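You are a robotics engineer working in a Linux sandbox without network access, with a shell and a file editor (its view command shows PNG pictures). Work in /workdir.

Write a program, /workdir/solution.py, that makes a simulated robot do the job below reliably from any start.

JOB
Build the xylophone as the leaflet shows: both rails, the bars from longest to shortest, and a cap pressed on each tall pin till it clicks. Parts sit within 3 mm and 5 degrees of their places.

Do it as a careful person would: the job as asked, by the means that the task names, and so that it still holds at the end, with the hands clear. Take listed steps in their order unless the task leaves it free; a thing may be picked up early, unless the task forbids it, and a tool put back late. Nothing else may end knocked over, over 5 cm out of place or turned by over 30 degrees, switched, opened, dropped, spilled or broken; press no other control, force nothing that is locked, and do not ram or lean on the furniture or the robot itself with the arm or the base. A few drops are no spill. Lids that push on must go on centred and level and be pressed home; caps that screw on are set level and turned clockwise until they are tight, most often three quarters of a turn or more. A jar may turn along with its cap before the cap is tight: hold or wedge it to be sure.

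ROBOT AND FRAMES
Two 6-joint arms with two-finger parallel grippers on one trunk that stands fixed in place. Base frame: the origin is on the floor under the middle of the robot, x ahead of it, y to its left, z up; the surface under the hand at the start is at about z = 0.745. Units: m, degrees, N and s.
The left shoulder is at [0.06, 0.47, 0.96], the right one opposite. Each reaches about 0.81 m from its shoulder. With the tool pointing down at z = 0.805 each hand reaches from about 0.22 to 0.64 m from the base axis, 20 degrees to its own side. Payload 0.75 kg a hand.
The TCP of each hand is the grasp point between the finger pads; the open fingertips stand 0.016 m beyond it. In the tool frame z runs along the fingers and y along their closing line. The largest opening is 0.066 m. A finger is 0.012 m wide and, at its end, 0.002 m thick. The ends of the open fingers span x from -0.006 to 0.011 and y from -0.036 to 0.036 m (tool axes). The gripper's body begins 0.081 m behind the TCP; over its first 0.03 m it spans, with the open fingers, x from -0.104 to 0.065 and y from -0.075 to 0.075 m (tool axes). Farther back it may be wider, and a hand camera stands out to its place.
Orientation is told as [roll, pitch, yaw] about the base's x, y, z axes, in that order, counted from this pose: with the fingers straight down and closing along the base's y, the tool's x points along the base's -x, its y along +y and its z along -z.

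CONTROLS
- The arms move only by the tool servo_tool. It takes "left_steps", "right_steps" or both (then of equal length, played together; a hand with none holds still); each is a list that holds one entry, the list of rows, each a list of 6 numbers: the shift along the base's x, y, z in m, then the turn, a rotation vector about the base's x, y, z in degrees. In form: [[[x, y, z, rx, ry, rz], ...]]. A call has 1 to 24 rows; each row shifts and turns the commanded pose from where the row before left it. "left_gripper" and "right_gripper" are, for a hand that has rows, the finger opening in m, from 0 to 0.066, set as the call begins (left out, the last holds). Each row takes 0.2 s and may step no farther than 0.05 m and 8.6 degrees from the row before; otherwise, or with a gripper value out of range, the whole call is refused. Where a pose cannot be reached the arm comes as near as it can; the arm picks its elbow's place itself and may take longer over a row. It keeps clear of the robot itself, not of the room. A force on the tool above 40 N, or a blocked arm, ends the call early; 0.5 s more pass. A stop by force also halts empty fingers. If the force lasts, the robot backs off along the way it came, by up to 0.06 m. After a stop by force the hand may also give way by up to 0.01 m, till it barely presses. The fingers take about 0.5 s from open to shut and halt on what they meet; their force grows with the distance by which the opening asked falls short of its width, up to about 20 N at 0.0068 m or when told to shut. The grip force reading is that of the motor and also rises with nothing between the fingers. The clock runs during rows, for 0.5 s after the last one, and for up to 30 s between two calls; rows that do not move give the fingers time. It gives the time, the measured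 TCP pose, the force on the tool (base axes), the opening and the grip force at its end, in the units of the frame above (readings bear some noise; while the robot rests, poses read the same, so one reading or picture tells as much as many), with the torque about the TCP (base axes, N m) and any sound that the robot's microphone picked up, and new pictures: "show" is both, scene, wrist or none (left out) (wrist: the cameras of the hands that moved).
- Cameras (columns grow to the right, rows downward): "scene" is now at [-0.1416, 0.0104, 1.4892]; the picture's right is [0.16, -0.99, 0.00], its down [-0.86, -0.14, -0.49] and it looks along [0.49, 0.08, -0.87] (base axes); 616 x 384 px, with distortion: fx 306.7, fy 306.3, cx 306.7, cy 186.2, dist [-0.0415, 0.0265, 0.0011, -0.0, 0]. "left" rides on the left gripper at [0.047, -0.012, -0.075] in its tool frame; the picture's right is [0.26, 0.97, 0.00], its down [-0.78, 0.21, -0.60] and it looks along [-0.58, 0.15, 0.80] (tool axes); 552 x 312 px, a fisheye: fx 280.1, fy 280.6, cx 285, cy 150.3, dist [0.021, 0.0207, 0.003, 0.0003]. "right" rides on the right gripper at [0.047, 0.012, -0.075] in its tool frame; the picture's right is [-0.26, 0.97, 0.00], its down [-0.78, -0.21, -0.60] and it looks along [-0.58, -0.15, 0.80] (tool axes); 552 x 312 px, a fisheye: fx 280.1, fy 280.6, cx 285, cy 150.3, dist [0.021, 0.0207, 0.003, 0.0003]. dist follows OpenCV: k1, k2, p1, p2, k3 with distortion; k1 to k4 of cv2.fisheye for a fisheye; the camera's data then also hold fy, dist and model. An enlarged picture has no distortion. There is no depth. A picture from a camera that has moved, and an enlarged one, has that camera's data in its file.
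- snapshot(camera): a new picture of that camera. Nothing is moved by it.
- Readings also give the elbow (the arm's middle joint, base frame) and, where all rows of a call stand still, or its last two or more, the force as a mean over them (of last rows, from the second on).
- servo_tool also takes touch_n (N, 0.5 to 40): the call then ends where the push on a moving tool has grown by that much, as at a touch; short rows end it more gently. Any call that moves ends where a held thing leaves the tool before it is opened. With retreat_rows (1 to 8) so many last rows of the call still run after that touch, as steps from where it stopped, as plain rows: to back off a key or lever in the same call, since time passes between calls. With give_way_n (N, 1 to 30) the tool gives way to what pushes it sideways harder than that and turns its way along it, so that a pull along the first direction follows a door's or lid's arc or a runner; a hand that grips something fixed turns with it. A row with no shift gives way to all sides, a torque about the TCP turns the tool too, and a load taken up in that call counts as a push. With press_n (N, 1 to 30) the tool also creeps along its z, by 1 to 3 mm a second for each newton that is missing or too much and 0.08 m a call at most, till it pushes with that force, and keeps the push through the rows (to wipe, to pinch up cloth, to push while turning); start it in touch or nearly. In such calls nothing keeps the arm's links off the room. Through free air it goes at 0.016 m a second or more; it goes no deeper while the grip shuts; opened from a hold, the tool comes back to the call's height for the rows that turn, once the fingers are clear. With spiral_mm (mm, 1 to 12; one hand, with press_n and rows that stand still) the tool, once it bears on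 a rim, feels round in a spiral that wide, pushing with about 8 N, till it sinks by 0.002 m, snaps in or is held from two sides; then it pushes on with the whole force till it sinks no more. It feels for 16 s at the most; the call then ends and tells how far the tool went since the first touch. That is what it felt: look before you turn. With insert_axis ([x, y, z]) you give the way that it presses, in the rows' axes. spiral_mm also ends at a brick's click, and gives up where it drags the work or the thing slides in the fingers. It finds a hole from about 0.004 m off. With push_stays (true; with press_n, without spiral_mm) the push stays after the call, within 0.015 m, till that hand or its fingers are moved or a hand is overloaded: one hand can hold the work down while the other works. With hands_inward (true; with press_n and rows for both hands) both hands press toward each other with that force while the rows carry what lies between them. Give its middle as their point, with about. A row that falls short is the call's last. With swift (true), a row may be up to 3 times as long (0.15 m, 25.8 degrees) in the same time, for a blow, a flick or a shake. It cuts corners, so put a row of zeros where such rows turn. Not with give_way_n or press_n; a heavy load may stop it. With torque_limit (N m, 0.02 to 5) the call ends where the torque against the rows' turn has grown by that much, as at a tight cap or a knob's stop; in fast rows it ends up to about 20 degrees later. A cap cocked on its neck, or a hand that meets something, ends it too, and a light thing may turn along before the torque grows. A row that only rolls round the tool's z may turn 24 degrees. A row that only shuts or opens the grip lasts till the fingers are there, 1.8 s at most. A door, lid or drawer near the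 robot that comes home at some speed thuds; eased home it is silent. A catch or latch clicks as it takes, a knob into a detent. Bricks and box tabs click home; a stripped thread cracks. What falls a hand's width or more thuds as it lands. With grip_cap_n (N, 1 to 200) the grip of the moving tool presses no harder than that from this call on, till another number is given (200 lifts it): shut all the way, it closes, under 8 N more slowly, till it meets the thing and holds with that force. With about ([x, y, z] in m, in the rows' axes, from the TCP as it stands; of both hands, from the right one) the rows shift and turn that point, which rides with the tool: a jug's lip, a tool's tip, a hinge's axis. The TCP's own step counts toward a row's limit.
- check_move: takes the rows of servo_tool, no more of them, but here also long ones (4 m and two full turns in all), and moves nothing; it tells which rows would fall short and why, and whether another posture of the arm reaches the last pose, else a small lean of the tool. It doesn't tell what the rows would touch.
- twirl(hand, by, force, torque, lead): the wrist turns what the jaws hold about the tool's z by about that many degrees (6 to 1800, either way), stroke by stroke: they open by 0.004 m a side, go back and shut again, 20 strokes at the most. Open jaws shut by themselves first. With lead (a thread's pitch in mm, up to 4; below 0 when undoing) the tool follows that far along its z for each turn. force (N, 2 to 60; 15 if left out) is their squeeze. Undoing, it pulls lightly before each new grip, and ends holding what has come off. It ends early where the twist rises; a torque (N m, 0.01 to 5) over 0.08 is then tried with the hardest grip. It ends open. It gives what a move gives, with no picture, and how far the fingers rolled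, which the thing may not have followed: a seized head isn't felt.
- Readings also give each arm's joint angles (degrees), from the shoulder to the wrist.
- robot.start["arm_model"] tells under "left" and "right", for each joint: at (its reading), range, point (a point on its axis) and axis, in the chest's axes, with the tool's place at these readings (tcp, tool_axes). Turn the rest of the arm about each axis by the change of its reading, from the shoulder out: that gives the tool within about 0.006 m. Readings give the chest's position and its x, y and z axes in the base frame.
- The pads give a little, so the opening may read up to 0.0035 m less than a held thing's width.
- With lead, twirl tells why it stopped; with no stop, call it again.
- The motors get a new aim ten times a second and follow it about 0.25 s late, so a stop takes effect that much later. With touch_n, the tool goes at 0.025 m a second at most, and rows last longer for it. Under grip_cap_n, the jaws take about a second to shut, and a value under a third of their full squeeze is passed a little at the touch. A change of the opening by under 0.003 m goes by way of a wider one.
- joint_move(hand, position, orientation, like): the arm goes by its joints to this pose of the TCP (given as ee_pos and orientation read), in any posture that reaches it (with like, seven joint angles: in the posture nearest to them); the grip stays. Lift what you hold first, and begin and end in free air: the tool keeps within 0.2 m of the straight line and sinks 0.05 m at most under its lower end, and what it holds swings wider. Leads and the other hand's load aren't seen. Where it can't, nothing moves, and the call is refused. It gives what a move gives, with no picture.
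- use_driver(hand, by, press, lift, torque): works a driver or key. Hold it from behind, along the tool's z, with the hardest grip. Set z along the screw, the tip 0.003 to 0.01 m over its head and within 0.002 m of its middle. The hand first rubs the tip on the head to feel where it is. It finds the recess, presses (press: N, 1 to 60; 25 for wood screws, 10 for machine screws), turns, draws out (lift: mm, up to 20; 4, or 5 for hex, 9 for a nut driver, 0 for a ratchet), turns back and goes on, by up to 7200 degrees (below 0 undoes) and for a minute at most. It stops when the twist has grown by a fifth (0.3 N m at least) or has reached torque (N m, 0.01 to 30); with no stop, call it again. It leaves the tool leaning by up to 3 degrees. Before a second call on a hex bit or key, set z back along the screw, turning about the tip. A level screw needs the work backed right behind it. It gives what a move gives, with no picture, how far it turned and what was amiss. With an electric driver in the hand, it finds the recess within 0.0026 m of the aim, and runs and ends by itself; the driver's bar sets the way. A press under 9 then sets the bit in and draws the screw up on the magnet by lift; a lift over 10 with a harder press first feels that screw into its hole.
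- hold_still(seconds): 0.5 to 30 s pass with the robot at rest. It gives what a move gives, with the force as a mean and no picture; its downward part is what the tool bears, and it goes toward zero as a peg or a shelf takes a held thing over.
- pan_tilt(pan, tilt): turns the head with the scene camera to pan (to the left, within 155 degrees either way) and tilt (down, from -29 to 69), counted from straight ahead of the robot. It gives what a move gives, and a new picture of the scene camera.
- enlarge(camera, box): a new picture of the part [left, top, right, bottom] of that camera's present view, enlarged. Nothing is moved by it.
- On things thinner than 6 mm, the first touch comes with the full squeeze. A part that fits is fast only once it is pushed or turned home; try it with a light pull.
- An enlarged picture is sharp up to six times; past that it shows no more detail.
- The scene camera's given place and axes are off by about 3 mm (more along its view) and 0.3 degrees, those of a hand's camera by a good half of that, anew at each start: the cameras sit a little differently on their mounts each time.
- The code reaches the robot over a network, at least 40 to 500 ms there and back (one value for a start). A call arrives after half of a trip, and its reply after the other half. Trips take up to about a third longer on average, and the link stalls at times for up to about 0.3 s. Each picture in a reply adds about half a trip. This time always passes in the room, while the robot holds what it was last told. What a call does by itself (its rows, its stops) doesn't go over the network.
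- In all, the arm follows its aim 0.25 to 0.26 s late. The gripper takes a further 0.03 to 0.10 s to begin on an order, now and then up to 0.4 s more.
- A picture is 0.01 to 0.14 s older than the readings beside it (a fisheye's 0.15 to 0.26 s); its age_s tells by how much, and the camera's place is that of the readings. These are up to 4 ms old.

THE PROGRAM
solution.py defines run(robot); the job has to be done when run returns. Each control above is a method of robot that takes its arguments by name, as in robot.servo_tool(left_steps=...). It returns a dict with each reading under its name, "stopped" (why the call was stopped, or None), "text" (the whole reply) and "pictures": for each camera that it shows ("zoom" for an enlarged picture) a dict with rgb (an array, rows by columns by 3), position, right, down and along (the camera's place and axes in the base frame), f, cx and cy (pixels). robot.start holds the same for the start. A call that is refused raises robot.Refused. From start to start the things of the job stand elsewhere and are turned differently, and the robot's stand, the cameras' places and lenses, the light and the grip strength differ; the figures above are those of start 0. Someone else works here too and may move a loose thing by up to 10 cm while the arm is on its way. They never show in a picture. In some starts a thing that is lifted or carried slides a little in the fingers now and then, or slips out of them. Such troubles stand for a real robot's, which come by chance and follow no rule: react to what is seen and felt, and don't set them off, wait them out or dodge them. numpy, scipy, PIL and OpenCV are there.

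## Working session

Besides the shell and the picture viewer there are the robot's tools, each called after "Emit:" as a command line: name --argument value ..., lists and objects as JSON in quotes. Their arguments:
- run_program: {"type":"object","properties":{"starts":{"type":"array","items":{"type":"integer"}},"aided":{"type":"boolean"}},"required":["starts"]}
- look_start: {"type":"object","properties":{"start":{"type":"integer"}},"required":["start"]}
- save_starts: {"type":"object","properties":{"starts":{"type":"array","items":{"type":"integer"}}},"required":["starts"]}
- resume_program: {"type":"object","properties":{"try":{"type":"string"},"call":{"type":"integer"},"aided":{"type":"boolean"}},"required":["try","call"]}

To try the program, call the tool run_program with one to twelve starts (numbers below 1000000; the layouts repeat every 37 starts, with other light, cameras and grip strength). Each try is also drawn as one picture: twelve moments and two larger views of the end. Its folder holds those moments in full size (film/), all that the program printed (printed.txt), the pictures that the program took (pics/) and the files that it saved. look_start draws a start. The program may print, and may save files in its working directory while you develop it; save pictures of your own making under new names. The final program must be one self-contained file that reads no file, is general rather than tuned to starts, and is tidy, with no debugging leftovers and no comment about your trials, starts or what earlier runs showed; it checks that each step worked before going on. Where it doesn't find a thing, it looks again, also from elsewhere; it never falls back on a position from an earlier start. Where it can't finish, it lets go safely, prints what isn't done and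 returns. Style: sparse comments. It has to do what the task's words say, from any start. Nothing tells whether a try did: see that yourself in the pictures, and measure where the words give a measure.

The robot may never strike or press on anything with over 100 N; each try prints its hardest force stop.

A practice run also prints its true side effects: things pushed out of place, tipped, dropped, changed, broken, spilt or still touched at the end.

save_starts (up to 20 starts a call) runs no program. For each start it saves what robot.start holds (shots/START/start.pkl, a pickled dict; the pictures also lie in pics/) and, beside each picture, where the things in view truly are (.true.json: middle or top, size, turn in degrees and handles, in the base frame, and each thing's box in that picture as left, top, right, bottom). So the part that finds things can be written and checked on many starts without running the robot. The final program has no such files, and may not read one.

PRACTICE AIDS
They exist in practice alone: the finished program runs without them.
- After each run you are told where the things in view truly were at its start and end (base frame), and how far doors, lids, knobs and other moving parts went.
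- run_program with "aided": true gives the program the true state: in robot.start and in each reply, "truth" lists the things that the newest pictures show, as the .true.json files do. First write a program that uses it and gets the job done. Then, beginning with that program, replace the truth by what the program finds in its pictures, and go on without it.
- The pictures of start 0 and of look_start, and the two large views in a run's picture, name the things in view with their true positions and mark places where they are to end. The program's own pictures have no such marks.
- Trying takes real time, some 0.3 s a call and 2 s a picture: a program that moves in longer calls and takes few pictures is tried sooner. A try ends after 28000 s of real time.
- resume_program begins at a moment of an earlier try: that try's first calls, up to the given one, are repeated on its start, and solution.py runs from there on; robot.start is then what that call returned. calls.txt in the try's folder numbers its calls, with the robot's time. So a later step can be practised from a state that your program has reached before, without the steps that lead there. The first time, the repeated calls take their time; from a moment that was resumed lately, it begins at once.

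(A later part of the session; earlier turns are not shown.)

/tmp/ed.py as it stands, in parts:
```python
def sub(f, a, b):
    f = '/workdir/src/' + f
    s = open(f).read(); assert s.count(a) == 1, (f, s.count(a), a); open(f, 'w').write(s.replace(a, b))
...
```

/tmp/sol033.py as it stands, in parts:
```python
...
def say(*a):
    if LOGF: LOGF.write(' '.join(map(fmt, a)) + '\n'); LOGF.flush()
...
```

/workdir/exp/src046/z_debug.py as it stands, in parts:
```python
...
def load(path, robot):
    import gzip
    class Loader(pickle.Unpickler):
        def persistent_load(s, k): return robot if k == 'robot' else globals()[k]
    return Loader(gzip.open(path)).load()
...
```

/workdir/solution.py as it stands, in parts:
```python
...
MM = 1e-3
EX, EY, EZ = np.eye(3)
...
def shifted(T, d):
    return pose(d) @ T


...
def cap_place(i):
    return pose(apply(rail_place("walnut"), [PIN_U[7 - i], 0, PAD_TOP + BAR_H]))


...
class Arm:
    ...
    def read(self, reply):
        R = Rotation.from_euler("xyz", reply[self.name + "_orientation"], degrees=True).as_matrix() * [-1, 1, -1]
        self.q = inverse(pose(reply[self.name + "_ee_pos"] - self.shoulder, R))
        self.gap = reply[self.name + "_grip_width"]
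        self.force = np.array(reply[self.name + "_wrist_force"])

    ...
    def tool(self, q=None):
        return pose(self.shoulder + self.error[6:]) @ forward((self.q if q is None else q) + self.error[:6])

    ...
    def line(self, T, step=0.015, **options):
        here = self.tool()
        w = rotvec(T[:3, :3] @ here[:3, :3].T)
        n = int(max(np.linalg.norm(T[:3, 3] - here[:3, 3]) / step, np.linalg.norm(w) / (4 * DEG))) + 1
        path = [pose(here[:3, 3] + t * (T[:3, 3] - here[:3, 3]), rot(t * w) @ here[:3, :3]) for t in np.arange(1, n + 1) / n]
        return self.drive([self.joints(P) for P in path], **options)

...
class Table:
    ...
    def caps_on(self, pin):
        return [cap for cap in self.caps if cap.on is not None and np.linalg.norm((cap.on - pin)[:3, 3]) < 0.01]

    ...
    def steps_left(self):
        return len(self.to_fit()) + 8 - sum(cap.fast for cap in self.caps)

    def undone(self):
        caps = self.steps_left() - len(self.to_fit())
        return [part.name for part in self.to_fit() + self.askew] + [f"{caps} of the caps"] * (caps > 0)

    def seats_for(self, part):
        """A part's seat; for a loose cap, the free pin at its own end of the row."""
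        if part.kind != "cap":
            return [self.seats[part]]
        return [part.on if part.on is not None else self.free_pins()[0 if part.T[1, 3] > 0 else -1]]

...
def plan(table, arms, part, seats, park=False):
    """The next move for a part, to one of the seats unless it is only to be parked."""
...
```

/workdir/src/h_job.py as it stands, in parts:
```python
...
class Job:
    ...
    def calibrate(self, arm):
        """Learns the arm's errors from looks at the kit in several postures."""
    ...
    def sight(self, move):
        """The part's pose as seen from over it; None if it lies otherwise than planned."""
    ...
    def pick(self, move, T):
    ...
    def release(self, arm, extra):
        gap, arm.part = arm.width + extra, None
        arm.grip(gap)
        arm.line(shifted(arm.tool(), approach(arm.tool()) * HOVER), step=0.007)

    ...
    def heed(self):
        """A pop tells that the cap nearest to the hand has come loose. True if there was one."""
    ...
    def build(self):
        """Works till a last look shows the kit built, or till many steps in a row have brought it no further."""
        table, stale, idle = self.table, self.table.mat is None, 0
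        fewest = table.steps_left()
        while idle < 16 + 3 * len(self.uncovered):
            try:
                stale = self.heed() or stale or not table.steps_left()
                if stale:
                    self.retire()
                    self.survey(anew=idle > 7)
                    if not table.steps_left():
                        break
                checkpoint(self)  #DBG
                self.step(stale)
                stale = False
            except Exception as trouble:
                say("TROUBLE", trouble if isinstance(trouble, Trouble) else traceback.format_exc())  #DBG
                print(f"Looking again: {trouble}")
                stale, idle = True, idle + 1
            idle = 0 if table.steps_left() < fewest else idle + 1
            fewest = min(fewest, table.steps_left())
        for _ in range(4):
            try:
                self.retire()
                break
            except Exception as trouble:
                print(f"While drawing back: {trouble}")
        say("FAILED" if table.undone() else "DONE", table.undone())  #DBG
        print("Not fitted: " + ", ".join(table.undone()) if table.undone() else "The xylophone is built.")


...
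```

```bash
cd /workdir && cat > /tmp/e.py <<'EOF'
exec(open('/workdir/exp/ed.py').read())
sub('h_job.py','''        fewest = table.steps_left()
''','''        fewest, built = table.steps_left(), False
''')
sub('h_job.py','''                    if not table.steps_left():
                        break
''','''                    built = not table.undone()
                    if not table.steps_left():
                        break
''')
sub('h_job.py','''        print("Not fitted: " + ", ".join(table.undone()) if table.undone() else "The xylophone is built.")''',
'''        print("The xylophone is built." if built else "Not done: " + ", ".join(table.undone() or ["the check that all caps are home"]))''')
EOF
python3 /tmp/e.py; cp /tmp/end_046_start478.pkl exp/end478.pkl; ./mk.sh && cat >> solution.py <<'EOF'
def real_run(robot):
    class L(pickle.Unpickler):
        def find_class(s, m, n): return globals()[n] if m == '__main__' else super().find_class(m, n)
    st = dict(pickle.load(open('/workdir/shots/0/start.pkl', 'rb'))); pics = {}
    for c in ('left', 'right'):
        r = robot.snapshot(camera=c); pics.update(r['pictures'])
    r = robot.hold_still(seconds=0.5)
    st.update({k: v for k, v in r.items() if v is not None}); st['pictures'] = pics; robot.start = st
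    job = Job(robot); job.table = tb = L(open('/workdir/exp/end478.pkl', 'rb')).load()[0]; job.out = []
    for c in tb.caps: c.fast = True
    job.build()
    for i in (0, 3, 7):
        cap = tb.caps_on(cap_place(i))[0]
        for _ in range(3):
            m = plan(tb, job.arms, cap, tb.seats_for(cap)); job.calibrate(m.arm); T = job.sight(m)
            if T is not None: break
        job.pick(m, shifted(T, EZ * 1.5 * MM)); say('PULL', i)
        for _ in range(4):
            if not m.arm.pops: m.arm.line(shifted(m.arm.tool(), EZ * 2 * MM), step=MM, loaded=True)
        job.release(m.arm, 0.005); job.heed()
    job.build()
EOF
python3 -m py_compile solution.py
```

```text
2459 solution.py
```

Emit:
resume_program --try "046_start478" --call 651

```text
start 478: the program ran to its end; ended at 2095 s after 995 calls; force stops 1, the hardest at 40 N; side effects: none; picture: runs/047_start478/film.png
truly, at the start (base frame, m): xylophone base middle [0.535, -0.02, 0.772], turned -90.0 degrees; walnut pin rail middle [0.365, -0.02, 0.776], turned -90.0 degrees; maple pin rail middle [0.418, -0.02, 0.771], turned -90.0 degrees; longest padauk bar middle [0.613, 0.311, 0.762], turned 93.0 degrees; second padauk bar middle [0.481, 0.276, 0.762], turned -90.0 degrees; third padauk bar middle [0.538, 0.273, 0.762], turned -90.0 degrees; fourth padauk bar middle [0.424, 0.269, 0.762], turned -90.0 degrees; fifth padauk bar middle [0.538, -0.305, 0.762], turned -90.0 degrees; sixth padauk bar middle [0.452, -0.45, 0.751], turned 3.0 degrees; seventh padauk bar middle [0.605, -0.345, 0.762], turned 66.0 degrees; shortest padauk bar middle [0.481, -0.294, 0.762], turned -90.0 degrees; pin cap middle [0.286, -0.086, 0.752], turned -33.0 degrees; pin cap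 middle [0.315, 0.352, 0.763], turned -129.0 degrees; pin cap middle [0.437, 0.401, 0.752], turned 72.0 degrees; pin cap middle [0.339, -0.435, 0.752], turned -153.0 degrees; pin cap middle [0.68, -0.176, 0.752], turned -92.0 degrees
truly, at the end (base frame, m): xylophone base middle [0.531, -0.018, 0.772], turned -90.0 degrees; walnut pin rail middle [0.489, -0.018, 0.794], turned -87.0 degrees; maple pin rail middle [0.573, -0.018, 0.789], turned -93.0 degrees; longest padauk bar middle [0.531, 0.129, 0.8], turned 179.0 degrees; second padauk bar middle [0.531, 0.086, 0.8], turned 0.0 degrees; third padauk bar middle [0.531, 0.045, 0.8], turned 179.0 degrees; fourth padauk bar middle [0.531, 0.003, 0.8], turned 0.0 degrees; fifth padauk bar middle [0.531, -0.039, 0.8], turned 179.0 degrees; sixth padauk bar middle [0.531, -0.081, 0.8], turned 180.0 degrees; seventh padauk bar middle [0.531, -0.123, 0.8], turned 0.0 degrees; shortest padauk bar middle [0.531, -0.165, 0.8], turned 180.0 degrees; pin cap middle [0.49, -0.039, 0.815], turned 157.0 degrees; pin cap middle [0.487, 0.045, 0.813], turned 169.0 degrees; pin cap middle [0.485, 0.087, 0.813], turned -62.0 degrees; pin cap middle [0.483, 0.129, 0.813], turned 4.0 degrees; pin cap middle [0.496, -0.165, 0.813], turned 147.0 degrees
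Not done: the check that all caps are home
Looking again: the fingers are stopped on their way down
Not done: 1 of the caps
```

```bash
cd /workdir; cat runs/047*/log.txt | grep -v 'in seat\|  pic\|orient\|^travel' | cut -c1-130 | head -150
```

```text
  cap heights [-0.1 -0.1 -0.1 -0.0 1.0 0.0 0.1 0.1]
survey 0 loose; 8 caps []
MOVE a cap left from 0.495,-0.037,0.806 t0 to seat u-2 z10 l30 c0 gap26 call12 t933
fingers [46.4 -12.3 -71.2]
  cap [92.1] tilt 0.00 level 806.00 2.58
sight a cap 0.94 45 0.27 bla:0.94 [-0.3 -1.7 0.0 -0.0 -0.0 0.0]
  down 0.51 [-8.9 6.7 4.4]
  at grip 0.76 [-0.3 0.3 -0.8 0.2 -0.2 0.0]
  press 10 [1.1 -0.3 3.0] [12.9 -11.7 8.7]
  press 14 [0.4 0.4 2.7] [1.9 -3.3 11.5]
  press 18 [0.2 0.5 2.3] [3.4 -5.4 20.6]
  press 22 [-0.1 1.4 2.0] [11.5 -13.9 17.0]
  press 26 [0.0 1.2 1.5] [14.5 -14.7 28.4]
  cap heights [-0.0 -0.0 0.0 0.0 1.0 0.0 0.1 -0.0]
survey 0 loose; 8 caps []
MOVE a cap right from 0.495,-0.037,0.806 t0 to seat u-2 z10 l30 c0 gap26 call57 t1005
fingers [46.3 12.0 -73.7]
  cap [95.6] tilt 0.00 level 806.00 2.08
sight a cap 0.98 46 0.31 bla:0.98 [-0.4 -0.2 0.0 0.0 0.0 0.0]
  down 1.01 [3.0 3.1 4.2]
  at grip 0.37 [0.5 0.2 -0.4 0.1 -0.4 0.1]
  press 10 [0.2 -0.2 3.2] [4.8 5.3 13.7]
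  press 14 [-0.1 -0.4 3.2] [-1.3 -4.8 17.0]
  press 18 [0.1 -0.3 3.2] [-4.4 -8.4 20.7]
  press 22 [0.0 -0.5 3.1] [3.4 3.1 26.2]
  press 26 [-0.1 -0.5 3.1] [4.6 4.7 28.7]
  cap heights [-0.0 -0.0 -0.0 0.0 1.0 -0.0 0.0 0.0]
survey 0 loose; 8 caps []
MOVE a cap right from 0.495,-0.037,0.806 t0 to seat u-2 z10 l30 c0 gap26 call103 t1072
  cap [94.4] tilt 0.00 level 806.00 2.22
sight a cap 0.96 45 0.23 bla:0.96 [-0.3 1.0 0.0 0.0 0.0 0.0]
  down 1.34 [2.7 2.2 3.9]
  at grip 0.69 [0.7 0.1 -1.1 -0.1 0.1 0.4]
  press 10 [0.2 0.1 3.8] [-9.2 -8.1 16.6]
  press 14 [0.2 0.1 3.8] [-2.5 -2.7 20.4]
  press 18 [0.2 0.1 3.6] [-5.6 -3.3 25.0]
  press 22 [0.0 0.1 3.7] [-9.8 -7.3 27.2]
  press 26 [0.1 0.1 3.6] [5.7 5.5 32.8]
  cap heights [-0.0 -0.0 -0.0 0.0 1.1 0.0 0.0 -0.0]
survey 0 loose; 8 caps []
MOVE a cap left from 0.495,-0.037,0.806 t0 to seat u-2 z10 l30 c0 gap26 call132 t1103
  cap [86.3] tilt 0.00 level 806.00 2.73
sight a cap 0.88 42 0.23 bla:0.88 [-0.6 0.7 0.0 0.0 0.0 0.0]
  down 2.79 [0.6 -2.0 2.7]
  at grip 0.46 [-0.0 -0.3 -0.6 0.0 -0.1 0.4]
  press 10 [-0.1 -0.2 2.5] [-5.2 8.6 13.6]
  press 14 [-0.4 -0.2 2.3] [9.8 -13.8 17.9]
  press 18 [-0.6 -0.1 2.1] [-6.1 10.3 18.6]
  press 22 [-1.7 1.7 2.1] [12.8 -17.6 19.3]
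  press 26 [-1.8 1.3 1.6] [0.9 0.9 27.0]
  cap heights [-0.2 -0.2 -0.1 -0.1 1.1 0.1 0.2 0.1]
survey 0 loose; 8 caps []
MOVE a cap right from 0.495,-0.037,0.806 t0 to seat u-2 z10 l30 c0 gap26 call164 t1138
  cap [98.5] tilt 0.00 level 806.00 1.90
sight a cap 1.00 47 0.25 bla:1.00 [-0.5 0.4 0.0 0.0 -0.0 -0.0]
  down 5.07 [1.5 3.4 4.2]
  at grip 1.13 [0.8 1.0 -0.5 0.1 0.0 0.0]
  press 10 [1.9 1.4 3.6] [-3.8 -3.4 14.8]
  press 14 [2.0 1.4 3.6] [5.7 1.8 19.1]
  press 18 [1.9 1.2 3.5] [4.5 2.8 22.7]
  press 22 [1.6 1.0 3.6] [-0.9 0.2 24.3]
  press 26 [1.3 0.6 3.4] [3.0 3.5 27.6]
  cap heights [-0.0 -0.0 -0.0 -0.0 1.0 0.0 0.0 0.0]
survey 0 loose; 8 caps []
MOVE a cap left from 0.495,-0.037,0.806 t0 to seat u-2 z10 l30 c1 gap26 call196 t1172
  cap [90.2 44.7 41.4 31.6] tilt 0.00 level 806.00 2.99
sight a cap 0.91 43 0.23 bla:0.91 [-1.0 0.7 0.0 0.0 0.0 0.0]
  down 0.99 [2.5 -1.8 3.5]
  at grip 0.82 [1.0 -0.0 -0.6 -0.1 0.2 0.1]
  press 10 [0.1 -0.7 2.9] [5.6 -6.2 12.6]
  press 14 [-0.5 0.1 2.9] [10.2 -14.2 16.3]
  press 18 [-0.8 0.3 2.7] [3.4 -6.0 17.8]
  press 22 [-4.1 3.7 0.7] [-3.1 4.4 24.2]
  press 26 [-4.4 3.6 0.2] [-4.3 3.4 26.9]
  cap heights [-0.0 0.0 0.0 -0.0 1.1 0.0 0.1 -0.0]
survey 0 loose; 8 caps []
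MOVE a cap right from 0.495,-0.037,0.806 t0 to seat u-2 z10 l30 c1 gap26 call225 t1206
  cap [98.0 56.7 51.3 49.3] tilt 0.00 level 806.00 2.49
sight a cap 1.00 46 0.28 bla:1.00 [0.6 -0.6 0.0 0.0 0.0 -0.0]
  down 4.37 [2.2 2.5 3.3]
  at grip 1.17 [0.3 0.9 -1.4 0.4 -0.0 -0.4]
  press 10 [-0.9 -0.7 4.0] [-1.9 -0.5 13.8]
  press 14 [-0.7 -0.6 3.8] [-10.7 -15.2 22.9]
  press 18 [-0.9 -0.7 3.9] [6.2 9.0 22.0]
  press 22 [-1.0 -0.7 3.7] [-3.1 -4.1 24.8]
  press 26 [-0.9 -0.6 3.7] [-8.3 -13.3 36.2]
  cap heights [0.0 0.0 0.0 -0.0 1.0 -0.0 -0.0 -0.1]
survey 0 loose; 8 caps []
MOVE a cap right from 0.495,-0.037,0.806 t0 to seat u-2 z10 l30 c2 gap26 call255 t1241
  cap [85.7] tilt 0.00 level 806.00 2.31
sight a cap 0.87 40 0.24 bla:0.87 [0.2 -0.7 0.0 0.0 -0.0 0.0]
  down 1.38 [-2.5 -2.1 5.2]
  at grip 1.46 [1.5 -0.7 -0.5 0.2 0.2 0.4]
  press 10 [0.5 1.2 3.8] [-0.9 -0.8 17.0]
  press 14 [0.1 1.1 3.7] [0.9 0.2 19.1]
  press 18 [-0.1 1.0 3.8] [0.0 -2.2 21.5]
  press 22 [-0.5 0.7 3.9] [-2.9 -3.7 23.9]
  press 26 [-0.5 0.6 3.8] [3.5 4.5 29.3]
  cap heights [0.0 0.0 -0.0 0.0 1.0 -0.1 -0.0 -0.0]
survey 0 loose; 8 caps []
MOVE a cap left from 0.494,-0.037,0.806 t0 to seat u-2 z10 l30 c3 gap26 call287 t1277
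  cap [90.8 34.1 32.2 30.5] tilt 0.00 level 806.00 2.38
sight a cap 0.92 44 0.20 bla:0.92 [-1.1 -0.6 0.0 -0.0 0.0 0.0]
  down 0.17 [2.4 -1.8 5.5]
  at grip 0.63 [0.5 0.4 0.1 0.0 0.2 0.0]
  press 10 [-0.2 -1.1 2.3] [4.2 -4.9 13.1]
  press 14 [-0.5 -1.2 2.2] [10.6 -14.2 16.5]
  press 18 [-3.0 3.9 0.5] [-3.2 4.2 20.6]
  press 22 [-2.8 3.5 0.1] [5.6 -4.4 27.6]
  press 26 [-3.1 3.5 0.1] [11.2 -11.0 30.1]
  cap heights [0.0 0.0 0.0 0.0 1.0 -0.0 -0.1 -0.0]
survey 0 loose; 8 caps []
MOVE a cap right from 0.494,-0.037,0.806 t0 to seat u-2 z10 l30 c3 gap26 call315 t1307
  cap [98.0] tilt 0.00 level 806.00 2.12
sight a cap 1.00 47 0.28 bla:1.00 [-0.7 0.6 0.0 -0.0 -0.0 0.0]
  down 2.73 [3.8 2.2 3.7]
  at grip 1.78 [1.3 1.4 -0.7 -0.2 0.4 -0.1]
  press 10 [1.1 0.6 4.2] [1.6 2.4 14.6]
  press 14 [1.1 0.5 4.0] [11.6 9.3 18.0]
  press 18 [1.1 0.4 4.0] [6.7 7.1 22.1]
  press 22 [1.2 0.1 3.7] [2.3 4.1 23.6]
  press 26 [1.1 -0.1 3.7] [4.4 5.9 28.7]
  cap heights [-0.0 -0.0 0.0 -0.0 1.0 0.0 -0.0 0.0]
survey 0 loose; 8 caps []
MOVE a cap left from 0.494,-0.037,0.806 t0 to seat u-2 z9 l42 c4 gap26 call347 t1341
  cap [85.9] tilt 0.00 level 806.00 2.60
sight a cap 0.88 43 0.29 bla:0.88 [0.2 0.9 0.0 0.0 0.0 -0.0]
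  down 5.06 [-8.4 13.2 1.5]
  at grip 0.51 [0.5 -0.3 -0.5 0.0 0.0 0.2]
  press 10 [0.5 -1.3 2.6] [5.6 -7.6 12.4]
  press 14 [0.3 -1.1 2.4] [3.4 -5.9 16.4]
  press 18 [0.2 -1.0 2.3] [-3.3 9.3 18.1]
  press 22 [0.2 -1.3 1.9] [9.7 -14.3 24.2]
  press 26 [-0.3 -1.3 1.6] [6.4 -6.4 26.0]
  cap heights [-0.1 -0.1 -0.1 -0.0 1.0 0.0 0.0 0.0]
survey 0 loose; 8 caps []
MOVE a cap left from 0.494,-0.037,0.806 t0 to seat u-2 z9 l42 c5 gap26 call378 t1376
  cap [87.8 33.1 28.4 28.3] tilt 0.00 level 806.00 2.21
sight a cap 0.90 45 0.31 bla:0.90 [0.6 -1.5 0.0 -0.0 0.0 0.0]
  down 0.44 [5.3 -3.0 7.7]
  at grip 0.92 [0.9 0.4 0.2 -0.0 0.0 0.3]
  press 10 [0.3 -0.9 2.6] [9.1 -6.6 13.8]
  press 14 [0.1 -0.8 2.2] [-1.8 -1.2 16.7]
  press 18 [-0.0 -0.6 1.9] [-8.3 4.0 19.3]
  press 22 [0.2 -0.7 1.6] [8.9 -10.0 24.4]
  press 26 [0.2 -0.3 1.6] [5.2 -7.6 27.7]
  cap heights [-0.0 -0.0 -0.0 -0.0 1.1 0.0 0.1 0.1]
survey 0 loose; 8 caps []
MOVE a cap right from 0.494,-0.037,0.806 t0 to seat u-1 z10 l9 c5 gap26 call410 t1410
  cap [75.3 44.9 44.9 44.6] tilt 0.00 level 806.00 2.30
```

```bash
cd /workdir && cp exp/solution046.py solution.py && cmp solution.py runs/046_start479/solution.py && echo identical
```

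```text
identical
```

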